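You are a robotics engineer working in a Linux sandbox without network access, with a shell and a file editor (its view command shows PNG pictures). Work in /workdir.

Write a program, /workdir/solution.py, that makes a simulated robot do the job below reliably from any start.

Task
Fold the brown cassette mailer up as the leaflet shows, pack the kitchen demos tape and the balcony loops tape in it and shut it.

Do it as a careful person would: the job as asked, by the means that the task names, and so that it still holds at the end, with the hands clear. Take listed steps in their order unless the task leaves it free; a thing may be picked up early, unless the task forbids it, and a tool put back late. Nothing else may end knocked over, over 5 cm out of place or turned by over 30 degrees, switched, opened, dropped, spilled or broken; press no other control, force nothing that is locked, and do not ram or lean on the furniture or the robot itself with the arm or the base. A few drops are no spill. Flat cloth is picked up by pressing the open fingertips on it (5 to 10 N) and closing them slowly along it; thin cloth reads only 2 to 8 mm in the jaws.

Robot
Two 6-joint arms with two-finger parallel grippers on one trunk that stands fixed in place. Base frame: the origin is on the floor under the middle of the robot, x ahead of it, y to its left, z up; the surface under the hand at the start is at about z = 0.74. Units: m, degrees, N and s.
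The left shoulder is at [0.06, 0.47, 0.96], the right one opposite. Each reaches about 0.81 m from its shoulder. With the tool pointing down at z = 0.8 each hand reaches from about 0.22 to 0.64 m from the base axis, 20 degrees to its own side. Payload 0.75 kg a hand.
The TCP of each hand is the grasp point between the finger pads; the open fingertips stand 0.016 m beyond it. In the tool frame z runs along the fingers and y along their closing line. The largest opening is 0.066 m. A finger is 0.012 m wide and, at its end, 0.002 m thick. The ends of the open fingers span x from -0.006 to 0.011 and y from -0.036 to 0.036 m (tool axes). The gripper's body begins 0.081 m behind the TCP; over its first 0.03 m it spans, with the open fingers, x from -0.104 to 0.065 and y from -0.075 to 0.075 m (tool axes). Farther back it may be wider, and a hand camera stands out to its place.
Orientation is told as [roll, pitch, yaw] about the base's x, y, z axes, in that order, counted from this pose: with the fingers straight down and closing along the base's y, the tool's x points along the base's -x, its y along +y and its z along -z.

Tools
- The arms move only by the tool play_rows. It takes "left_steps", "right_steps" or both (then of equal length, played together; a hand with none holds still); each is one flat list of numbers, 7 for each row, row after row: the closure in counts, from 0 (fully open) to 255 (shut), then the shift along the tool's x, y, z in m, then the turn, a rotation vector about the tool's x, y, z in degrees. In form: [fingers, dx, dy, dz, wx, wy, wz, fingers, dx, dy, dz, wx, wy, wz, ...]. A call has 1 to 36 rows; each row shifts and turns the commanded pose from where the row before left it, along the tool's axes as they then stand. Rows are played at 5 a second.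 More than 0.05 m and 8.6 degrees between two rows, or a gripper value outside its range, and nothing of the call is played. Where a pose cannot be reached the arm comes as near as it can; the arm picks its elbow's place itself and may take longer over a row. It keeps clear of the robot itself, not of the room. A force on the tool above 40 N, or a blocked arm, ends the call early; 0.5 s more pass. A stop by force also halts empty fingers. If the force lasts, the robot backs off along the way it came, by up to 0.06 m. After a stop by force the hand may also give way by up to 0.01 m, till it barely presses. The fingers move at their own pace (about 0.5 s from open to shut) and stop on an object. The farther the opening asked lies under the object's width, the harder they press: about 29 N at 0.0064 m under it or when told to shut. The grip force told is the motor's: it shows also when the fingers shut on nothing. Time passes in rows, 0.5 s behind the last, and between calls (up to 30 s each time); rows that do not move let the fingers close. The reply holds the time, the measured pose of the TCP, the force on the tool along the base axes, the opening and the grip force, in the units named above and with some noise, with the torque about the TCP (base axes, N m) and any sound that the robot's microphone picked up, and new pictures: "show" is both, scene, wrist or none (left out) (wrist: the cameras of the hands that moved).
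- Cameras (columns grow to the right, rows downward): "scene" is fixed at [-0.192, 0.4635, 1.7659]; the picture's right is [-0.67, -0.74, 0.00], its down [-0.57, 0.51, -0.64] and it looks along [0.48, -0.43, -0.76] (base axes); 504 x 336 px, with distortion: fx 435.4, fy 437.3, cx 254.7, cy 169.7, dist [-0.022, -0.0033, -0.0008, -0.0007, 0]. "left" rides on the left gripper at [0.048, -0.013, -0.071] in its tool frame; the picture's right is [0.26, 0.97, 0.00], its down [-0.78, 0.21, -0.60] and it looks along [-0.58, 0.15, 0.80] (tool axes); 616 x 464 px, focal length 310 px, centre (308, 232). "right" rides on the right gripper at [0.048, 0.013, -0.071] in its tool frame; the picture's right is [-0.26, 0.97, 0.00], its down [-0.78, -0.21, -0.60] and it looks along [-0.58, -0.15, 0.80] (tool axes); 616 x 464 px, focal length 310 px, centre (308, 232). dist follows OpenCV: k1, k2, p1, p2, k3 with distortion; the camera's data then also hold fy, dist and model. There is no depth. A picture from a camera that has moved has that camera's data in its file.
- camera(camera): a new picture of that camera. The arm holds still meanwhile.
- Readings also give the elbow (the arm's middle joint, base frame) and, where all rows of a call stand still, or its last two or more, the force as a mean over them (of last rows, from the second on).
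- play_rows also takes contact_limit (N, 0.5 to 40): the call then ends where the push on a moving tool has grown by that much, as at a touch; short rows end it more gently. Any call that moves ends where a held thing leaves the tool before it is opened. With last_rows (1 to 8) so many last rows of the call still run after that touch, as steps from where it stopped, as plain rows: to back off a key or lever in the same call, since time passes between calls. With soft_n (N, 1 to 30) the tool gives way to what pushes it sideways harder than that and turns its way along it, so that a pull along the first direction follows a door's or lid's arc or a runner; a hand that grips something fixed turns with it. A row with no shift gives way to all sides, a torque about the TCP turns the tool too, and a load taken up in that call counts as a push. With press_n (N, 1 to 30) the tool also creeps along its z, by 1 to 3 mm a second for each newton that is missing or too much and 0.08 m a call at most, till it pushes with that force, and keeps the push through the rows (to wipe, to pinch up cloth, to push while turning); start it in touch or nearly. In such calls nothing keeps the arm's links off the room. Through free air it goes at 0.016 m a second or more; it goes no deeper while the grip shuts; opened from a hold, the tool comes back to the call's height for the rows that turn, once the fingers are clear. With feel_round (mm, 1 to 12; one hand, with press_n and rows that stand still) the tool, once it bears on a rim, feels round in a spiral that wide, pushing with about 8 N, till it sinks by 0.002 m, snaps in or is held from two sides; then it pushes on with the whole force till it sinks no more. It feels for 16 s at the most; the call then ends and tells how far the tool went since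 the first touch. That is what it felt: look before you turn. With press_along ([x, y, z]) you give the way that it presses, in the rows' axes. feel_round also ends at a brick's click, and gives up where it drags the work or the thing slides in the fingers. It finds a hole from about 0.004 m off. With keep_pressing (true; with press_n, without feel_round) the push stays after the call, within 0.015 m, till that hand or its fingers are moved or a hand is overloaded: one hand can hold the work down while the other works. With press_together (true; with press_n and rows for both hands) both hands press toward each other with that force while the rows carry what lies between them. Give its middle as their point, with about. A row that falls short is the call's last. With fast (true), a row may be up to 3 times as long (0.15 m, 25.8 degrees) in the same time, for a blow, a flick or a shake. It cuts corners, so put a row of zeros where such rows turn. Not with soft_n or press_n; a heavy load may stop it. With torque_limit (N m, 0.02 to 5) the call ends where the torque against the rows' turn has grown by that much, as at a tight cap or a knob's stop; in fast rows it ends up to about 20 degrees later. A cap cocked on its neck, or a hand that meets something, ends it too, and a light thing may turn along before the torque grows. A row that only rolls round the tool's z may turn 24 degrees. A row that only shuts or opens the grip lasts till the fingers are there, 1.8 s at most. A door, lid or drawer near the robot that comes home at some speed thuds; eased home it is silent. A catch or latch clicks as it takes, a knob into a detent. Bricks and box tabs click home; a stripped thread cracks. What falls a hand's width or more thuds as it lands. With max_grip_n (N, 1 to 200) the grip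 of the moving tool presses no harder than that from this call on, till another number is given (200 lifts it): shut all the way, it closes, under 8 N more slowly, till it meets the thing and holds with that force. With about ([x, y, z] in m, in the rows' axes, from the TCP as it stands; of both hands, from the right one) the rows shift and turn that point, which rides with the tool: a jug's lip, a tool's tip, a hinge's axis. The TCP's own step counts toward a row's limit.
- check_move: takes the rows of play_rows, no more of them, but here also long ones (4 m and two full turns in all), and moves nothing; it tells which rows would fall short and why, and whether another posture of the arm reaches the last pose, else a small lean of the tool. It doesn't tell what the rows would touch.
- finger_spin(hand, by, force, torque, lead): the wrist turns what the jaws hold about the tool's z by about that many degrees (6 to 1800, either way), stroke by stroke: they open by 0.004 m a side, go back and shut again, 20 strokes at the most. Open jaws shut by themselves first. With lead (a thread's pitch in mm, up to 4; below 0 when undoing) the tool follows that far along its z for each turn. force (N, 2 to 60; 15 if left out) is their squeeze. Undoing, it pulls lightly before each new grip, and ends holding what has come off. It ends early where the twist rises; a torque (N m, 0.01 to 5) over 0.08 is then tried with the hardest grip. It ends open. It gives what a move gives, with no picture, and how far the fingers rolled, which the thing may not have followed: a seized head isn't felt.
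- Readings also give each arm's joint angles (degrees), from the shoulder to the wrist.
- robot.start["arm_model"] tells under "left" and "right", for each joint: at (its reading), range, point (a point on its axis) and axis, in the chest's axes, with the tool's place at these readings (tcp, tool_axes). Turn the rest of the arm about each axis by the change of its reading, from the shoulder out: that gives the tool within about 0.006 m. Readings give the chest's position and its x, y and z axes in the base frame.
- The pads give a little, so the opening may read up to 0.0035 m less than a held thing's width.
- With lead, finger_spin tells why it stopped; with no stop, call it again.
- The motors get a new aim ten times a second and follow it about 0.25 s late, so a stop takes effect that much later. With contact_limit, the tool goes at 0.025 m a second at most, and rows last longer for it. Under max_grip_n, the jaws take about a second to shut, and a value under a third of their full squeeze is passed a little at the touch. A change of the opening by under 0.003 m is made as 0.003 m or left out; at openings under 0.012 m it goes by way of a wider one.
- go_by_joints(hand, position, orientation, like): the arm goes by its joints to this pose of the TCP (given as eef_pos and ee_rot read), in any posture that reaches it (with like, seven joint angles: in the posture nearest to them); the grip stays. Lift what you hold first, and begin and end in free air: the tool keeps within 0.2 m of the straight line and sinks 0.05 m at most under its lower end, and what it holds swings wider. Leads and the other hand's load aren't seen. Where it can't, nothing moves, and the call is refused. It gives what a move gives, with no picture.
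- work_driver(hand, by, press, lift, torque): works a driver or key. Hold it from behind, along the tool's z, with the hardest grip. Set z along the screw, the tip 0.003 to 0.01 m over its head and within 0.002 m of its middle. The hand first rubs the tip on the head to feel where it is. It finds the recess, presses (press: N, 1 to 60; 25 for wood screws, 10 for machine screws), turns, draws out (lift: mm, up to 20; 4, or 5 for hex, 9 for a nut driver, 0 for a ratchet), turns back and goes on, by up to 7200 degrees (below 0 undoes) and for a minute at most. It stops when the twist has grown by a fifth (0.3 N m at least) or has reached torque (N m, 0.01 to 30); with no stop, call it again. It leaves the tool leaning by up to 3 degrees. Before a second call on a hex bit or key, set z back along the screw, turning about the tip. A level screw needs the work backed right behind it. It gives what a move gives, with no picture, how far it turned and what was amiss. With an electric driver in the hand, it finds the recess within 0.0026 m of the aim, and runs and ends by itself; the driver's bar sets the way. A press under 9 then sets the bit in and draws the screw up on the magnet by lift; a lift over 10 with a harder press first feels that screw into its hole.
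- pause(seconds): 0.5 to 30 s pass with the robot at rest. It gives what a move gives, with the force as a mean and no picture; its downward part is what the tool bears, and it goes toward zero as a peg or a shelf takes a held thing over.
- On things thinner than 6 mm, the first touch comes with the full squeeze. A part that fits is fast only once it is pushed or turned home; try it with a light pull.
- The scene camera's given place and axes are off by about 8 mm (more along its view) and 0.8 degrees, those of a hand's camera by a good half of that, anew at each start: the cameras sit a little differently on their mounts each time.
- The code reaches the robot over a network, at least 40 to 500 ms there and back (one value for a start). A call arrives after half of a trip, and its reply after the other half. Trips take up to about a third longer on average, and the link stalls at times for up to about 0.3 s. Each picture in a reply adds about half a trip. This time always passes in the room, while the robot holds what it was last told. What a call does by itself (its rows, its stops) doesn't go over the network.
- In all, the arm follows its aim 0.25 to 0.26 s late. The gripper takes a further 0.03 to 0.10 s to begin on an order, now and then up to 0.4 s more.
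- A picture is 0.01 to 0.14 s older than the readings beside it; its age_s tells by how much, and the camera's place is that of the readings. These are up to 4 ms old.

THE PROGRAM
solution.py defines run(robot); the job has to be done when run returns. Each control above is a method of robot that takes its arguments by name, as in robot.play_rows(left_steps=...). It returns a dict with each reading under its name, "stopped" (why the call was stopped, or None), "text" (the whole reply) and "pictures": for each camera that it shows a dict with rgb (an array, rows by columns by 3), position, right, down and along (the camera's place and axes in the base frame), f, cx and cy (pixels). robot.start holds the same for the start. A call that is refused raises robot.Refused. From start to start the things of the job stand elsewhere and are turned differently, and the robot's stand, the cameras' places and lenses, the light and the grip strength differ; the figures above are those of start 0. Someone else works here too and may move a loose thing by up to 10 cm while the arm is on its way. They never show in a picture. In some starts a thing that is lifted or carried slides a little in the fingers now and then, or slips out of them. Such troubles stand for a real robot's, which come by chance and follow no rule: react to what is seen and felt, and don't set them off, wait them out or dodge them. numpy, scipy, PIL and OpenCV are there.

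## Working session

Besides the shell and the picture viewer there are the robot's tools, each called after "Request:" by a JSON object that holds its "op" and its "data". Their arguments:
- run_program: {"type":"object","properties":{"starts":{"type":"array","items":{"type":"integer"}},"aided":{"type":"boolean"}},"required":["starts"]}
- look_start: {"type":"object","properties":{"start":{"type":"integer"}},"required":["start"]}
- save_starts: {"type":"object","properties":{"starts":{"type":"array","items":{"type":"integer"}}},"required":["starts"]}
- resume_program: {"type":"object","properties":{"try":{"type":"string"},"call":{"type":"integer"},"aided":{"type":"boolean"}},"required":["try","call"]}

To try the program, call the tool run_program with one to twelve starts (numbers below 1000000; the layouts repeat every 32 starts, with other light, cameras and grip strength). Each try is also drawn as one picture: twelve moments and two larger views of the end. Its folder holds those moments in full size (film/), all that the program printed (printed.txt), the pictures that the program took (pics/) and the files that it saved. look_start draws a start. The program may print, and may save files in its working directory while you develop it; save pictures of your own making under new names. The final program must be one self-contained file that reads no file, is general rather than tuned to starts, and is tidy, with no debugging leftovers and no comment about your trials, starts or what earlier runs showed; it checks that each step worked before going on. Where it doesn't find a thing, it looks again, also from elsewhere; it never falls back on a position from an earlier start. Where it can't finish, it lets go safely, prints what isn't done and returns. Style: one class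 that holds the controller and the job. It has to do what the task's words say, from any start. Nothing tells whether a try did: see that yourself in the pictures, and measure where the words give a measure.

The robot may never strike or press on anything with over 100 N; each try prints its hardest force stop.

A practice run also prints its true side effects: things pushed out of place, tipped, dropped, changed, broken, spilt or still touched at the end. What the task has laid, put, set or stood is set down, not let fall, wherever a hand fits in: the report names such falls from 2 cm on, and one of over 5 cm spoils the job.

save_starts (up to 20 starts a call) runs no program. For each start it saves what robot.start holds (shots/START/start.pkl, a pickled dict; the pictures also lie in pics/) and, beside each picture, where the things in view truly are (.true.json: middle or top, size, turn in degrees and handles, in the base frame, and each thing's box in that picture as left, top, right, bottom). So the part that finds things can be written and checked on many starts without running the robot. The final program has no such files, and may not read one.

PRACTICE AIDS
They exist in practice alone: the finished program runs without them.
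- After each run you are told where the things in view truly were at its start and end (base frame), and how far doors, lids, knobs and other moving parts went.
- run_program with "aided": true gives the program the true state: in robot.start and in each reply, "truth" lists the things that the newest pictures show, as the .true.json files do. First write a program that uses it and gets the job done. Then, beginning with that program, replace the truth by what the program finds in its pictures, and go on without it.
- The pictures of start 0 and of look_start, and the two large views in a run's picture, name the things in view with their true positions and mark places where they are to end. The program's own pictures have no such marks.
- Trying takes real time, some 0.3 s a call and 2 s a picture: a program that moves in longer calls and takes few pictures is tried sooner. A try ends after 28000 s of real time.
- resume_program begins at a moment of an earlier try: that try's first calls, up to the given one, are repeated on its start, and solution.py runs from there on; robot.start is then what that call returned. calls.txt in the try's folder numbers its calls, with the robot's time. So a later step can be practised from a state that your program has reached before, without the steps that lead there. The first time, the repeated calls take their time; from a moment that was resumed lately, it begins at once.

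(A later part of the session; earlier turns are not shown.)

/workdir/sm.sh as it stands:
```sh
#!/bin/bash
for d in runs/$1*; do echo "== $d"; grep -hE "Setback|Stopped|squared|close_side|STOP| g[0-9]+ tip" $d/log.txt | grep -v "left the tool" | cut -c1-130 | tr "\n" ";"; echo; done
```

Request:
{"op": "run_program", "data": {"starts": [81,83,55,56,59,60], "aided": true}}

```text
start 81: the program ran to its end; ended at 1520 s after 505 calls; force stops 0; side effects: none; picture: runs/081_start81/film.png
truly, at the start (base frame, m): brown cassette mailer middle [0.285, 0.139, 0.741], turned -70.0 degrees; kitchen demos tape middle [0.367, -0.111, 0.784], turned -73.0 degrees; brown cassette mailer inside top [0.289, 0.14, 0.743], turned -70.0 degrees; balcony loops tape middle [0.391, -0.188, 0.784], turned -73.0 degrees; brown cassette mailer back wall middle [0.362, 0.166, 0.741], turned to -0.0 degrees (shut 90.0, open 0.0); brown cassette mailer right back ear middle [0.395, 0.069, 0.741], turned to 0.0 degrees (shut 90.0, open 0.0); brown cassette mailer right outer wall middle [0.323, 0.033, 0.741], turned to -0.0 degrees (shut 90.0, open 0.0); brown cassette mailer front wall middle [0.208, 0.112, 0.741], turned to 0.0 degrees (shut 90.0, open 0.0); brown cassette mailer right wall top middle [0.334, 0.003, 0.741], turned to 0.0 degrees (shut 90.0, open 0.0); brown cassette mailer lid middle [0.437, 0.193, 0.741], turned to -0.0 degrees (shut 90.0, open 0.0); brown cassette mailer right front ear middle [0.244, 0.015, 0.741], turned to -0.0 degrees (shut 90.0, open 0.0); brown cassette mailer left back ear middle [0.326, 0.263, 0.741], turned to 0.0 degrees (shut 90.0, open 0.0); brown cassette mailer left outer wall middle [0.247, 0.245,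 0.741], turned to -0.0 degrees (shut 90.0, open 0.0); brown cassette mailer right lid wing middle [0.469, 0.106, 0.741], turned to 0.0 degrees (shut 90.0, open 0.0); brown cassette mailer right inner wall middle [0.344, -0.027, 0.741], turned to 0.0 degrees (shut 90.0, open 0.0); tape stand middle [0.379, -0.15, 0.753], turned -73.0 degrees
truly, at the end (base frame, m): brown cassette mailer left wall top middle [0.361, 0.199, 0.8], turned to 85.4 degrees (shut 90.0, open 0.0); brown cassette mailer right wall top middle [0.333, 0.041, 0.8], turned to 90.2 degrees (shut 90.0, open 0.0); brown cassette mailer left lid wing middle [0.36, 0.189, 0.776], turned to 95.1 degrees (shut 90.0, open 0.0); brown cassette mailer right lid wing middle [0.336, 0.052, 0.776], turned to 97.9 degrees (shut 90.0, open 0.0); brown cassette mailer left outer wall middle [0.362, 0.203, 0.771], turned to 89.5 degrees (shut 90.0, open 0.0); brown cassette mailer right outer wall middle [0.332, 0.038, 0.771], turned to 89.5 degrees (shut 90.0, open 0.0); brown cassette mailer left inner wall middle [0.36, 0.196, 0.772], turned to 93.9 degrees (shut 90.0, open 0.0); brown cassette mailer right inner wall middle [0.333, 0.045, 0.771], turned to 89.1 degrees (shut 90.0, open 0.0); brown cassette mailer lid middle [0.347, 0.12, 0.797], turned to 91.5 degrees (shut 90.0, open 0.0); brown cassette mailer front wall middle [0.295, 0.13, 0.77], turned to 89.3 degrees (shut 90.0, open 0.0); brown cassette mailer tuck flap middle [0.298, 0.129, 0.769], turned to 88.1 degrees (shut 90.0, open 0.0); brown cassette mailer back wall middle [0.398, 0.111, 0.771], turned to 91.1 degrees (shut 90.0, open 0.0); tape stand middle [0.379, -0.15, 0.753], turned -73.0 degrees; blue synth plug middle [0.52, -0.306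, 0.747], turned -90.0 degrees
truly, parts that move: brown cassette mailer back wall turns from 90 (shut) to 0 (open) degrees: -0 at the start, -0.1 to 133.1 on the way, 91.1 at the end; brown cassette mailer right back ear turns from 90 (shut) to 0 (open) degrees: 0 at the start, -7 to 135 on the way, 89.4 at the end; brown cassette mailer right outer wall turns from 90 (shut) to 0 (open) degrees: -0 at the start, -0 to 90.5 on the way, 89.5 at the end; brown cassette mailer front wall turns from 90 (shut) to 0 (open) degrees: 0 at the start, 0 to 144.3 on the way, 89.3 at the end; brown cassette mailer right wall top turns from 90 (shut) to 0 (open) degrees: 0 at the start, 0 to 97.7 on the way, 90.2 at the end; brown cassette mailer lid turns from 90 (shut) to 0 (open) degrees: -0 at the start, -4.1 to 91.5 on the way, 91.5 at the end; brown cassette mailer right front ear turns from 90 (shut) to 0 (open) degrees: -0 at the start, -22 to 140.7 on the way, 89.4 at the end; brown cassette mailer left back ear turns from 90 (shut) to 0 (open) degrees: 0 at the start, -21.4 to 143.8 on the way, 89.5 at the end
0 setbacks; Done: both tapes are packed and the mailer is shut.

start 83: the program ran to its end; ended at 1348 s after 535 calls; force stops 1, the hardest at 42 N; side effects: none; picture: runs/081_start83/film.png
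truly, at the start (base frame, m): brown cassette mailer middle [0.328, 0.07, 0.741], turned -113.0 degrees; kitchen demos tape middle [0.434, -0.173, 0.784], turned -87.0 degrees; brown cassette mailer inside top [0.331, 0.069, 0.743], turned -113.0 degrees; balcony loops tape middle [0.438, -0.253, 0.784], turned -87.0 degrees; brown cassette mailer left outer wall middle [0.371, 0.174, 0.741], turned to -0.0 degrees (shut 90.0, open 0.0); brown cassette mailer right inner wall middle [0.259, -0.092, 0.741], turned to 0.0 degrees (shut 90.0, open 0.0); brown cassette mailer left front ear middle [0.294, 0.196, 0.741], turned to -0.0 degrees (shut 90.0, open 0.0); brown cassette mailer left wall top middle [0.384, 0.204, 0.741], turned to 0.0 degrees (shut 90.0, open 0.0); brown cassette mailer front wall middle [0.253, 0.102, 0.741], turned to 0.0 degrees (shut 90.0, open 0.0); brown cassette mailer right wall top middle [0.272, -0.063, 0.741], turned to 0.0 degrees (shut 90.0, open 0.0); tape stand middle [0.436, -0.213, 0.753], turned -87.0 degrees; brown cassette mailer left back ear middle [0.441, 0.134, 0.741], turned to 0.0 degrees (shut 90.0, open 0.0); brown cassette mailer right back ear middle [0.362, -0.055, 0.741], turned to 0.0 degrees (shut 90.0, open 0.0); brown cassette mailer back wall middle [0.403, 0.039, 0.741], turned to -0.0 degrees (shut 90.0, open 0.0); brown cassette mailer left inner wall middle [0.396, 0.233, 0.741], turned to 0.0 degrees (shut 90.0, open 0.0); brown cassette mailer right outer wall middle [0.284, -0.033, 0.741], turned to -0.0 degrees (shut 90.0, open 0.0)
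truly, at the end (base frame, m): brown cassette mailer middle [0.35, 0.09, 0.741], turned -97.0 degrees; kitchen demos tape middle [0.434, -0.173, 0.784], turned -87.0 degrees; brown cassette mailer inside top [0.354, 0.09, 0.743], turned -97.0 degrees; balcony loops tape middle [0.438, -0.253, 0.784], turned -87.0 degrees; brown cassette mailer right lid wing middle [0.429, -0.014, 0.843], turned to 6.8 degrees (shut 90.0, open 0.0); brown cassette mailer tuck flap middle [0.478, 0.074, 0.909], turned to -0.0 degrees (shut 90.0, open 0.0); brown cassette mailer right inner wall middle [0.338, -0.002, 0.803], turned to 74.4 degrees (shut 90.0, open 0.0); brown cassette mailer left lid wing middle [0.455, 0.171, 0.842], turned to 1.1 degrees (shut 90.0, open 0.0); brown cassette mailer right wall top middle [0.334, -0.028, 0.79], turned to 35.5 degrees (shut 90.0, open 0.0); brown cassette mailer lid middle [0.443, 0.078, 0.842], turned to -8.8 degrees (shut 90.0, open 0.0); brown cassette mailer right back ear middle [0.379, 0.001, 0.775], turned to 78.5 degrees (shut 90.0, open 0.0); brown cassette mailer right front ear middle [0.305, 0.015, 0.773], turned to 87.8 degrees (shut 90.0, open 0.0); brown cassette mailer left front ear middle [0.325, 0.182, 0.772], turned to 69.3 degrees (shut 90.0, open 0.0); brown cassette mailer right outer wall middle [0.337, -0.01, 0.764], turned to 51.5 degrees (shut 90.0, open 0.0); brown cassette mailer left back ear middle [0.403, 0.174, 0.774], turned to 63.9 degrees (shut 90.0, open 0.0); brown cassette mailer left inner wall middle [0.372, 0.265, 0.752], turned to 0.4 degrees (shut 90.0, open 0.0)
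truly, parts that move: brown cassette mailer left outer wall turns from 90 (shut) to 0 (open) degrees: -0 at the start, -0 to 22.8 on the way, 6.4 at the end; brown cassette mailer right inner wall turns from 90 (shut) to 0 (open) degrees: 0 at the start, 0 to 120.7 on the way, 74.4 at the end; brown cassette mailer left front ear turns from 90 (shut) to 0 (open) degrees: -0 at the start, -29.8 to 143.9 on the way, 69.3 at the end; brown cassette mailer left wall top turns from 90 (shut) to 0 (open) degrees: 0 at the start, 0 to 3.8 on the way, 0.2 at the end; brown cassette mailer front wall turns from 90 (shut) to 0 (open) degrees: 0 at the start, 0 to 143.3 on the way, 80 at the end; brown cassette mailer right wall top turns from 90 (shut) to 0 (open) degrees: 0 at the start, 0 to 70.6 on the way, 35.5 at the end; brown cassette mailer left back ear turns from 90 (shut) to 0 (open) degrees: 0 at the start, -20.9 to 136.2 on the way, 63.9 at the end; brown cassette mailer right back ear turns from 90 (shut) to 0 (open) degrees: 0 at the start, -6.3 to 132.3 on the way, 78.5 at the end
4 setbacks; stopped by hook

start 55: the program ran to its end; ended at 1400 s after 504 calls; force stops 0; side effects: none; picture: runs/081_start55/film.png
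truly, at the start (base frame, m): brown cassette mailer middle [0.376, 0.086, 0.742], turned -119.0 degrees; kitchen demos tape middle [0.315, -0.143, 0.785], turned -67.0 degrees; brown cassette mailer inside top [0.38, 0.084, 0.743], turned -119.0 degrees; balcony loops tape middle [0.347, -0.216, 0.784], turned -67.0 degrees; tape stand middle [0.331, -0.179, 0.754], turned -67.0 degrees; brown cassette mailer right inner wall middle [0.289, -0.068, 0.742], turned to -0.0 degrees (shut 90.0, open 0.0); brown cassette mailer front wall middle [0.305, 0.126, 0.742], turned to -0.0 degrees (shut 90.0, open 0.0); brown cassette mailer right wall top middle [0.305, -0.04, 0.742], turned to -0.1 degrees (shut 90.0, open 0.0); brown cassette mailer right back ear middle [0.395, -0.043, 0.742], turned to 0.0 degrees (shut 90.0, open 0.0); brown cassette mailer left front ear middle [0.357, 0.215, 0.742], turned to -0.0 degrees (shut 90.0, open 0.0); brown cassette mailer right outer wall middle [0.321, -0.012, 0.742], turned to 0.0 degrees (shut 90.0, open 0.0); brown cassette mailer left outer wall middle [0.431, 0.184, 0.742], turned to -0.0 degrees (shut 90.0, open 0.0); brown cassette mailer right front ear middle [0.256, 0.035, 0.742], turned to -0.0 degrees (shut 90.0, open 0.0); brown cassette mailer right lid wing middle [0.471, -0.075, 0.742], turned to 0.0 degrees (shut 90.0, open 0.0); brown cassette mailer left wall top middle [0.447, 0.212, 0.742], turned to 0.0 degrees (shut 90.0, open 0.0); brown cassette mailer back wall middle [0.447, 0.046, 0.742], turned to 0.0 degrees (shut 90.0, open 0.0)
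truly, at the end (base frame, m): brown cassette mailer right wall top middle [0.342, 0.04, 0.8], turned to 87.0 degrees (shut 90.0, open 0.0); brown cassette mailer left wall top middle [0.37, 0.198, 0.8], turned to 90.4 degrees (shut 90.0, open 0.0); brown cassette mailer right lid wing middle [0.345, 0.05, 0.776], turned to 95.1 degrees (shut 90.0, open 0.0); brown cassette mailer left lid wing middle [0.369, 0.188, 0.776], turned to 95.9 degrees (shut 90.0, open 0.0); brown cassette mailer right outer wall middle [0.342, 0.037, 0.771], turned to 89.5 degrees (shut 90.0, open 0.0); brown cassette mailer left outer wall middle [0.37, 0.201, 0.771], turned to 89.5 degrees (shut 90.0, open 0.0); brown cassette mailer right inner wall middle [0.343, 0.044, 0.771], turned to 92.3 degrees (shut 90.0, open 0.0); brown cassette mailer left inner wall middle [0.369, 0.194, 0.771], turned to 88.9 degrees (shut 90.0, open 0.0); brown cassette mailer lid middle [0.356, 0.119, 0.797], turned to 91.4 degrees (shut 90.0, open 0.0); brown cassette mailer front wall middle [0.304, 0.128, 0.77], turned to 89.3 degrees (shut 90.0, open 0.0); brown cassette mailer tuck flap middle [0.307, 0.127, 0.769], turned to 88.1 degrees (shut 90.0, open 0.0); brown cassette mailer back wall middle [0.407, 0.11, 0.771], turned to 91.1 degrees (shut 90.0, open 0.0); tape stand middle [0.331, -0.18, 0.753], turned -66.0 degrees; mailer leaflet middle [0.72, 0.143, 0.873], turned -75.0 degrees; blue synth plug middle [0.52, -0.306, 0.747], turned -90.0 degrees
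truly, parts that move: brown cassette mailer right inner wall turns from 90 (shut) to 0 (open) degrees: -0 at the start, -0 to 110.9 on the way, 92.3 at the end; brown cassette mailer front wall turns from 90 (shut) to 0 (open) degrees: -0 at the start, -0 to 144.4 on the way, 89.3 at the end; brown cassette mailer right wall top turns from 90 (shut) to 0 (open) degrees: -0.1 at the start, -0.1 to 88.5 on the way, 87 at the end; brown cassette mailer right back ear turns from 90 (shut) to 0 (open) degrees: 0 at the start, -4.9 to 134.3 on the way, 89.5 at the end; brown cassette mailer left front ear turns from 90 (shut) to 0 (open) degrees: -0 at the start, -28.8 to 142.7 on the way, 89.4 at the end; brown cassette mailer right outer wall turns from 90 (shut) to 0 (open) degrees: 0 at the start, 0 to 90.5 on the way, 89.5 at the end; brown cassette mailer left outer wall turns from 90 (shut) to 0 (open) degrees: -0 at the start, -0 to 90.4 on the way, 89.5 at the end; brown cassette mailer right front ear turns from 90 (shut) to 0 (open) degrees: -0 at the start, -22.2 to 146.7 on the way, 89.4 at the end
0 setbacks; Done: both tapes are packed and the mailer is shut.

start 56: the program ran to its end; ended at 1481 s after 510 calls; force stops 0; side effects: none; picture: runs/081_start56/film.png
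truly, at the start (base frame, m): brown cassette mailer middle [0.323, 0.172, 0.741], turned -101.0 degrees; kitchen demos tape middle [0.374, -0.11, 0.784], turned -74.0 degrees; brown cassette mailer inside top [0.327, 0.172, 0.743], turned -101.0 degrees; balcony loops tape middle [0.397, -0.187, 0.784], turned -74.0 degrees; brown cassette mailer left back ear middle [0.421, 0.259, 0.741], turned to 0.0 degrees (shut 90.0, open 0.0); brown cassette mailer left outer wall middle [0.344, 0.283, 0.741], turned to -0.0 degrees (shut 90.0, open 0.0); brown cassette mailer left wall top middle [0.35, 0.315, 0.741], turned to 0.0 degrees (shut 90.0, open 0.0); brown cassette mailer left inner wall middle [0.356, 0.346, 0.741], turned to 0.0 degrees (shut 90.0, open 0.0); brown cassette mailer left lid wing middle [0.5, 0.234, 0.741], turned to 0.0 degrees (shut 90.0, open 0.0); brown cassette mailer back wall middle [0.403, 0.157, 0.741], turned to -0.0 degrees (shut 90.0, open 0.0); brown cassette mailer left front ear middle [0.264, 0.288, 0.741], turned to -0.0 degrees (shut 90.0, open 0.0); brown cassette mailer lid middle [0.482, 0.142, 0.741], turned to -0.0 degrees (shut 90.0, open 0.0); brown cassette mailer front wall middle [0.243, 0.187, 0.741], turned to 0.0 degrees (shut 90.0, open 0.0); tape stand middle [0.385, -0.148, 0.753], turned -74.0 degrees; brown cassette mailer right inner wall middle [0.291, -0.001, 0.741], turned to 0.0 degrees (shut 90.0, open 0.0); brown cassette mailer tuck flap middle [0.557, 0.128, 0.741], turned to -0.0 degrees (shut 90.0, open 0.0)
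truly, at the end (base frame, m): brown cassette mailer left wall top middle [0.369, 0.203, 0.8], turned to 90.3 degrees (shut 90.0, open 0.0); brown cassette mailer right wall top middle [0.343, 0.045, 0.799], turned to 91.4 degrees (shut 90.0, open 0.0); brown cassette mailer left lid wing middle [0.368, 0.192, 0.776], turned to 96.5 degrees (shut 90.0, open 0.0); brown cassette mailer right lid wing middle [0.346, 0.056, 0.776], turned to 98.0 degrees (shut 90.0, open 0.0); brown cassette mailer left outer wall middle [0.37, 0.206, 0.771], turned to 89.5 degrees (shut 90.0, open 0.0); brown cassette mailer right outer wall middle [0.343, 0.041, 0.771], turned to 89.5 degrees (shut 90.0, open 0.0); brown cassette mailer left inner wall middle [0.369, 0.199, 0.771], turned to 89.0 degrees (shut 90.0, open 0.0); brown cassette mailer right inner wall middle [0.344, 0.049, 0.771], turned to 87.9 degrees (shut 90.0, open 0.0); brown cassette mailer lid middle [0.357, 0.124, 0.797], turned to 91.5 degrees (shut 90.0, open 0.0); brown cassette mailer front wall middle [0.304, 0.132, 0.77], turned to 89.3 degrees (shut 90.0, open 0.0); brown cassette mailer tuck flap middle [0.307, 0.132, 0.769], turned to 88.1 degrees (shut 90.0, open 0.0); brown cassette mailer back wall middle [0.407, 0.115, 0.771], turned to 91.1 degrees (shut 90.0, open 0.0); tape stand middle [0.385, -0.149, 0.753], turned -73.0 degrees; mailer leaflet middle [0.727, 0.143, 0.873], turned -96.0 degrees; blue synth plug middle [0.52, -0.305, 0.747], turned -90.0 degrees
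truly, parts that move: brown cassette mailer left back ear turns from 90 (shut) to 0 (open) degrees: 0 at the start, -21.9 to 144.2 on the way, 89.5 at the end; brown cassette mailer left outer wall turns from 90 (shut) to 0 (open) degrees: -0 at the start, -0 to 90.4 on the way, 89.5 at the end; brown cassette mailer left wall top turns from 90 (shut) to 0 (open) degrees: 0 at the start, -0.1 to 98.4 on the way, 90.3 at the end; brown cassette mailer left inner wall turns from 90 (shut) to 0 (open) degrees: 0 at the start, 0 to 105.5 on the way, 89 at the end; brown cassette mailer left lid wing turns from 90 (shut) to 0 (open) degrees: 0 at the start, 0 to 164.7 on the way, 96.5 at the end; brown cassette mailer back wall turns from 90 (shut) to 0 (open) degrees: -0 at the start, -0.1 to 133 on the way, 91.1 at the end; brown cassette mailer left front ear turns from 90 (shut) to 0 (open) degrees: -0 at the start, -29.1 to 144 on the way, 89.4 at the end; brown cassette mailer lid turns from 90 (shut) to 0 (open) degrees: -0 at the start, -4.3 to 91.5 on the way, 91.5 at the end
0 setbacks; Done: both tapes are packed and the mailer is shut.

start 59: the program ran to its end; ended at 1984 s after 713 calls; force stops 2, the hardest at 44 N; side effects: none; picture: runs/081_start59/film.png
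truly, at the start (base frame, m): brown cassette mailer middle [0.317, 0.061, 0.741], turned -101.0 degrees; kitchen demos tape middle [0.396, -0.138, 0.784], turned -110.0 degrees; brown cassette mailer inside top [0.321, 0.06, 0.743], turned -101.0 degrees; balcony loops tape middle [0.368, -0.213, 0.784], turned -110.0 degrees; tape stand middle [0.382, -0.176, 0.753], turned -110.0 degrees; brown cassette mailer right inner wall middle [0.282, -0.112, 0.741], turned to 0.0 degrees (shut 90.0, open 0.0); brown cassette mailer right wall top middle [0.289, -0.081, 0.741], turned to 0.0 degrees (shut 90.0, open 0.0); brown cassette mailer right back ear middle [0.376, -0.055, 0.741], turned to 0.0 degrees (shut 90.0, open 0.0); brown cassette mailer back wall middle [0.397, 0.045, 0.741], turned to -0.0 degrees (shut 90.0, open 0.0); brown cassette mailer left outer wall middle [0.34, 0.172, 0.741], turned to -0.0 degrees (shut 90.0, open 0.0); brown cassette mailer right outer wall middle [0.295, -0.049, 0.741], turned to -0.0 degrees (shut 90.0, open 0.0); brown cassette mailer front wall middle [0.238, 0.077, 0.741], turned to 0.0 degrees (shut 90.0, open 0.0); brown cassette mailer right lid wing middle [0.458, -0.062, 0.741], turned to 0.0 degrees (shut 90.0, open 0.0); brown cassette mailer left back ear middle [0.416, 0.146, 0.741], turned to 0.0 degrees (shut 90.0, open 0.0); blue synth plug middle [0.52, -0.306, 0.747], turned -90.0 degrees; brown cassette mailer left wall top middle [0.346, 0.203, 0.741], turned to 0.0 degrees (shut 90.0, open 0.0)
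truly, at the end (base frame, m): brown cassette mailer right wall top middle [0.337, 0.035, 0.8], turned to 89.4 degrees (shut 90.0, open 0.0); brown cassette mailer left wall top middle [0.376, 0.191, 0.799], turned to 92.1 degrees (shut 90.0, open 0.0); brown cassette mailer right lid wing middle [0.341, 0.046, 0.776], turned to 99.4 degrees (shut 90.0, open 0.0); brown cassette mailer right outer wall middle [0.337, 0.032, 0.771], turned to 89.5 degrees (shut 90.0, open 0.0); brown cassette mailer right inner wall middle [0.338, 0.039, 0.771], turned to 89.9 degrees (shut 90.0, open 0.0); brown cassette mailer left lid wing middle [0.375, 0.18, 0.776], turned to 96.0 degrees (shut 90.0, open 0.0); brown cassette mailer left outer wall middle [0.377, 0.194, 0.771], turned to 89.5 degrees (shut 90.0, open 0.0); brown cassette mailer left inner wall middle [0.375, 0.187, 0.771], turned to 87.2 degrees (shut 90.0, open 0.0); brown cassette mailer lid middle [0.357, 0.113, 0.797], turned to 91.5 degrees (shut 90.0, open 0.0); brown cassette mailer front wall middle [0.306, 0.126, 0.77], turned to 89.3 degrees (shut 90.0, open 0.0); brown cassette mailer tuck flap middle [0.308, 0.125, 0.769], turned to 88.1 degrees (shut 90.0, open 0.0); brown cassette mailer back wall middle [0.407, 0.1, 0.771], turned to 91.1 degrees (shut 90.0, open 0.0); tape stand middle [0.38, -0.179, 0.753], turned -111.0 degrees; mailer leaflet middle [0.693, 0.138, 0.873], turned -97.0 degrees; blue synth plug middle [0.52, -0.306, 0.747], turned -90.0 degrees
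truly, parts that move: brown cassette mailer right inner wall turns from 90 (shut) to 0 (open) degrees: 0 at the start, 0 to 114.4 on the way, 89.9 at the end; brown cassette mailer right wall top turns from 90 (shut) to 0 (open) degrees: 0 at the start, 0 to 91.9 on the way, 89.4 at the end; brown cassette mailer right back ear turns from 90 (shut) to 0 (open) degrees: 0 at the start, -8.2 to 133.9 on the way, 89.5 at the end; brown cassette mailer back wall turns from 90 (shut) to 0 (open) degrees: -0 at the start, -0.2 to 133.1 on the way, 91.1 at the end; brown cassette mailer left outer wall turns from 90 (shut) to 0 (open) degrees: -0 at the start, -0 to 90.4 on the way, 89.5 at the end; brown cassette mailer right outer wall turns from 90 (shut) to 0 (open) degrees: -0 at the start, -0.2 to 91.4 on the way, 89.5 at the end; brown cassette mailer front wall turns from 90 (shut) to 0 (open) degrees: 0 at the start, 0 to 144.5 on the way, 89.3 at the end; brown cassette mailer right lid wing turns from 90 (shut) to 0 (open) degrees: 0 at the start, -2.9 to 165.7 on the way, 99.4 at the end
3 setbacks; Done: both tapes are packed and the mailer is shut.

start 60: the program ran to its end; ended at 1577 s after 526 calls; force stops 0; side effects: none; picture: runs/081_start60/film.png
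truly, at the start (base frame, m): brown cassette mailer middle [0.335, 0.14, 0.741], turned -80.0 degrees; kitchen demos tape middle [0.397, -0.182, 0.784], turned -106.0 degrees; brown cassette mailer inside top [0.339, 0.141, 0.743], turned -80.0 degrees; balcony loops tape middle [0.374, -0.259, 0.784], turned -106.0 degrees; brown cassette mailer back wall middle [0.415, 0.154, 0.741], turned to -0.0 degrees (shut 90.0, open 0.0); tape stand middle [0.385, -0.221, 0.753], turned -106.0 degrees; brown cassette mailer left back ear middle [0.396, 0.255, 0.741], turned to 0.0 degrees (shut 90.0, open 0.0); brown cassette mailer lid middle [0.494, 0.168, 0.741], turned to -0.0 degrees (shut 90.0, open 0.0); brown cassette mailer right back ear middle [0.432, 0.053, 0.741], turned to 0.0 degrees (shut 90.0, open 0.0); brown cassette mailer left outer wall middle [0.315, 0.251, 0.741], turned to -0.0 degrees (shut 90.0, open 0.0); brown cassette mailer right outer wall middle [0.355, 0.029, 0.741], turned to -0.0 degrees (shut 90.0, open 0.0); brown cassette mailer front wall middle [0.255, 0.126, 0.741], turned to 0.0 degrees (shut 90.0, open 0.0); brown cassette mailer left lid wing middle [0.478, 0.26, 0.741], turned to 0.0 degrees (shut 90.0, open 0.0); brown cassette mailer right inner wall middle [0.366, -0.034, 0.741], turned to 0.0 degrees (shut 90.0, open 0.0); brown cassette mailer right lid wing middle [0.511, 0.077, 0.741], turned to 0.0 degrees (shut 90.0, open 0.0); brown cassette mailer left wall top middle [0.31, 0.283, 0.741], turned to 0.0 degrees (shut 90.0, open 0.0)
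truly, at the end (base frame, m): brown cassette mailer left wall top middle [0.375, 0.198, 0.8], turned to 88.3 degrees (shut 90.0, open 0.0); brown cassette mailer right wall top middle [0.347, 0.04, 0.799], turned to 92.2 degrees (shut 90.0, open 0.0); brown cassette mailer left lid wing middle [0.374, 0.187, 0.776], turned to 97.6 degrees (shut 90.0, open 0.0); brown cassette mailer left outer wall middle [0.376, 0.201, 0.771], turned to 89.5 degrees (shut 90.0, open 0.0); brown cassette mailer left inner wall middle [0.374, 0.194, 0.771], turned to 91.0 degrees (shut 90.0, open 0.0); brown cassette mailer right lid wing middle [0.349, 0.05, 0.776], turned to 96.6 degrees (shut 90.0, open 0.0); brown cassette mailer right outer wall middle [0.346, 0.037, 0.771], turned to 89.5 degrees (shut 90.0, open 0.0); brown cassette mailer right inner wall middle [0.347, 0.044, 0.771], turned to 87.1 degrees (shut 90.0, open 0.0); brown cassette mailer lid middle [0.361, 0.119, 0.797], turned to 91.4 degrees (shut 90.0, open 0.0); brown cassette mailer front wall middle [0.309, 0.128, 0.77], turned to 89.3 degrees (shut 90.0, open 0.0); brown cassette mailer tuck flap middle [0.312, 0.128, 0.769], turned to 88.1 degrees (shut 90.0, open 0.0); brown cassette mailer back wall middle [0.412, 0.11, 0.771], turned to 91.1 degrees (shut 90.0, open 0.0); tape stand middle [0.385, -0.222, 0.753], turned -106.0 degrees; mailer leaflet middle [0.72, 0.112, 0.873], turned -78.0 degrees
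truly, parts that move: brown cassette mailer back wall turns from 90 (shut) to 0 (open) degrees: -0 at the start, -0.2 to 132.9 on the way, 91.1 at the end; brown cassette mailer left back ear turns from 90 (shut) to 0 (open) degrees: 0 at the start, -20.4 to 144.4 on the way, 89.5 at the end; brown cassette mailer lid turns from 90 (shut) to 0 (open) degrees: -0 at the start, -3.8 to 91.5 on the way, 91.4 at the end; brown cassette mailer right back ear turns from 90 (shut) to 0 (open) degrees: 0 at the start, -6 to 129.5 on the way, 89.4 at the end; brown cassette mailer left outer wall turns from 90 (shut) to 0 (open) degrees: -0 at the start, -0 to 90.4 on the way, 89.5 at the end; brown cassette mailer right outer wall turns from 90 (shut) to 0 (open) degrees: -0 at the start, -0 to 90.5 on the way, 89.5 at the end; brown cassette mailer front wall turns from 90 (shut) to 0 (open) degrees: 0 at the start, -0.1 to 143.1 on the way, 89.3 at the end; brown cassette mailer left lid wing turns from 90 (shut) to 0 (open) degrees: 0 at the start, -1.6 to 168.3 on the way, 97.6 at the end
0 setbacks; Done: both tapes are packed and the mailer is shut.
```

```bash
cd /workdir && ./sm.sh 081
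```

```text
== runs/081_start55
  squared fr=86 ba=92 lbe=74 lfe=85;291 w8.7 g18 tip [-10.2 -86.6   1.8] F [-5. -9. 26.] ro=90.3 rt=80.2 ri=100.2 ba=90.7 fr=86.5;  close_side calls 10;338 w8.7 g16 tip [-14.7  80.9   3.9] F [ 2. -2. 19.] lo=90.0 lt=84.5 li=96.0 ba=90.2 fr=89.2;  close_side calls 10;
== runs/081_start56
  squared fr=87 ba=93 lbe=76 lfe=86;297 w8.3 g24 tip [ -9.  -85.1  10.3] F [ -7. -16.  29.] ro=90.4 rt=72.8 ri=107.4 fr=86.1;302 w8.8 g19 tip [ -5.5 -78.8  14.6] F [-1. -2. 28.] ro=90.3 rt=81.9 ri=98.6 fr=87.8;  close_side calls 16;348 w8.6 g19 tip [-10.2  78.7  11.2] F [ 2. -0. 28.] lo=90.0 lt=82.0 li=98.4 ba=89.1 fr=89.0;  close_side calls 10;
== runs/081_start59
  squared fr=87 ba=92 lbe=80 lfe=91;290 w8.6 g15 tip [ -8.7 -87.6   2.1] F [ -4. -10.  27.] ro=90.3 rt=70.9 ri=109.2 fr=85.7;295 w8.6 g18 tip [ -7.4 -89.3   1.9] F [ -5. -11.  31.] ro=90.3 rt=71.5 ri=108.6 fr=85.7;300 w8.6 g17 tip [ -8.6 -85.8   2. ] F [-2. -6. 22.] ro=90.3 rt=71.8 ri=108.3 fr=85.6;305 w8.6 g19 tip [ -8.6 -88.2   2.2] F [ -7. -14.  26.] ro=90.3 rt=71.9 ri=108.3 fr=85.6;310 w9.0 g11 tip [ -9. -86.   2.] F [ -5. -10.  20.] ro=90.3 rt=69.6 ri=110.4 fr=85.6;315 w8.6 g19 tip [ -8.7 -88.2   1.6] F [ -5. -11.  36.] ro=90.3 rt=72.0 ri=108.2 fr=85.5;Setback: the right inner wall did not click home;  squared fr=86 ba=89 lbe=65 lfe=91;  348 STOP stopped in row 10 (right hand): the force on the tool passed its limit at 44 N (;Setback: stopped in row 10 (right hand): the force on the tool passed its limit at 44 N (the readings are from after the stop); th;  squared fr=87 ba=93 lbe=63 lfe=92;393 w8.6 g16 tip [-10.8 -89.    1.8] F [ -8. -16.  28.] ro=90.3 rt=67.2 ri=112.7 fr=85.9;398 w8.6 g18 tip [-11.  -89.4   1.8] F [-10. -18.  32.] ro=90.3 rt=68.3 ri=111.7 fr=85.8;403 w8.6 g14 tip [ -8.5 -86.4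   2. ] F [-2. -5. 27.] ro=90.3 rt=67.3 ri=112.6 fr=85.2;408 w8.6 g20 tip [ -8.7 -87.7   1.9] F [-5. -9. 30.] ro=90.3 rt=69.1 ri=111.0 fr=85.1;413 w8.6 g17 tip [ -9.1 -86.6   2. ] F [ -5. -10.  22.] ro=90.2 rt=68.8 ri=111.3 fr=85.1;  418 STOP stopped in row 12 (right hand): the force on the tool passed its limit at 40 N (;Setback: the right inner wall did not click home;  squared fr=85 ba=93 lbe=70 lfe=91;454 w8.6 g24 tip [ -8.7 -87.6   1.9] F [-4. -9. 31.] ro=90.3 rt=69.8 ri=110.3 fr=84.9;459 w8.6 g19 tip [ -8.9 -87.9   1.8] F [ -7. -11.  33.] ro=90.3 rt=71.1 ri=109.0 fr=84.9;464 w8.6 g15 tip [ -7.1 -86.7   3.5] F [ -6. -11.  26.] ro=90.4 rt=79.8 ri=100.6 fr=86.3;  close_side calls 20;518 w8.6 g16 tip [-13.7  79.7   3.9] F [ 2.  0. 22.] lo=90.0 lt=84.5 li=96.0 ba=89.2 fr=89.2;  close_side calls 10;
== runs/081_start60
  squared fr=86 ba=92 lbe=79 lfe=88;294 w8.4 g17 tip [ -8.7 -78.8   3.9] F [ 0.  3. 20.] ro=89.8 rt=82.2 ri=98.2 ba=91.3 fr=87.4;  close_side calls 10;344 w8.8 g18 tip [-21.4  83.1   2. ] F [-6.  7. 30.] lo=90.4 lt=80.2 li=100.2 ba=90.3 fr=88.8;  close_side calls 10;
== runs/081_start81
  squared fr=86 ba=91 lbe=73 lfe=91;276 w8.7 g16 tip [ -6.9 -79.6   5.5] F [-2. -2. 19.] ro=89.6 rt=88.7 ri=91.8 fr=87.8;  close_side calls 11;327 w8.7 g16 tip [-15.   79.9   4.3] F [ 0. -1. 20.] lo=90.0 lt=82.3 li=98.1 ba=89.1 fr=89.1;  close_side calls 10;
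== runs/081_start83
  squared fr=86 ba=93 lbe=81 lfe=86;297 w8.1 g24 tip [ -7.3 -84.9  12.5] F [ -6. -13.  30.] ro=90.4 rt=61.7 ri=117.9 fr=85.8;302 w8.4 g21 tip [ -6.9 -87.    7.2] F [-3. -9. 31.] ro=90.4 rt=63.1 ri=116.7 fr=85.8;307 w8.7 g17 tip [ -7.3 -86.6   5.1] F [-3. -8. 22.] ro=90.4 rt=61.7 ri=118.0 fr=85.7;312 w8.7 g16 tip [-10.3 -89.2   1.5] F [ -9. -16.  27.] ro=90.4 rt=61.2 ri=118.4 fr=85.7;317 w8.7 g13 tip [ -6.8 -86.    2.5] F [-3. -6. 17.] ro=90.4 rt=61.3 ri=118.4 fr=85.7;322 w8.4 g24 tip [ -8.4 -88.4   3.7] F [ -6. -12.  32.] ro=90.3 rt=63.2 ri=116.6 fr=85.7;Setback: the right inner wall did not click home;  squared fr=84 ba=93 lbe=62 lfe=82;359 w8.4 g20 tip [ -8.8 -88.2   4.1] F [ -8. -14.  28.] ro=90.4 rt=62.0 ri=117.6 fr=84.6;364 w8.4 g22 tip [ -6.1 -86.9   5.4] F [ -5. -10.  30.] ro=90.3 rt=63.6 ri=116.1 fr=84.6;369 w8.4 g21 tip [ -7.  -84.9   7.6] F [-4. -8. 26.] ro=90.4 rt=61.3 ri=118.4 fr=84.6;374 w8.7 g16 tip [ -6.  -86.6   1.4] F [-2. -5. 25.] ro=90.3 rt=65.9 ri=114.0 fr=84.5;379 w8.7 g15 tip [ -6.6 -86.4   2.4] F [ -6. -12.  20.] ro=90.4 rt=61.9 ri=117.8 fr=84.5;384 w8.4 g18 tip [ -6.8 -90.    1.6] F [ -7. -14.  35.] ro=90.3 rt=63.1 ri=116.6 fr=84.4;Setback: the right inner wall did not click home;  squared fr=86 ba=93 lbe=62 lfe=72;438 w8.4 g23 tip [-11.6 -88.3   2. ] F [ -5. -10.  28.] ro=90.4 rt=61.1 ri=118.5 fr=84.3;443 w8.7 g18 tip [-11.  -88.5   1.3] F [-3. -6. 35.] ro=90.4 rt=61.9 ri=117.8 fr=84.0;448 w8.4 g18 tip [ -9.6 -85.2   1.9] F [-1. -1. 23.] ro=90.3 rt=62.5 ri=117.2 fr=84.0;453 w8.4 g18 tip [-11.5 -86.    1.6] F [-2. -4. 26.] ro=90.3 rt=63.6 ri=116.1 fr=84.0;458 w8.4 g15 tip [-11.1 -86.4   3. ] F [ -4. -10.  21.] ro=90.3 rt=62.2 ri=117.5 fr=83.3;463 w8.7 g18 tip [-11.  -88.    1.3] F [-4. -9. 37.] ro=90.3 rt=63.6 ri=116.2 fr=83.3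;Setback: the right inner wall did not click home;  squared fr=81 ba=93 lbe=62 lfe=69;495 w8.4 g18 tip [-11.8 -89.7   1.6] F [ -9. -18.  29.] ro=90.4 rt=61.5 ri=118.1 fr=81.9;500 w8.4 g18 tip [-10.2 -88.3   1.3] F [-2. -5. 35.] ro=90.3 rt=62.8 ri=116.9 fr=81.9;505 w8.4 g20 tip [-10.8 -86.3   3.1] F [-5. -9. 26.] ro=90.3 rt=62.5 ri=117.2 fr=81.9;510 w8.4 g20 tip [ -9.6 -85.5   4.9] F [-4. -6. 27.] ro=90.3 rt=63.2 ri=116.5 fr=81.9;515 w8.4 g16 tip [-10.1 -84.6   1.8] F [-4. -7. 22.] ro=90.3 rt=62.1 ri=117.6 fr=81.9;  520 STOP stopped in row 13 (right hand): the force on the tool passed its limit at 42 N (;Setback: the right inner wall did not click home;
```

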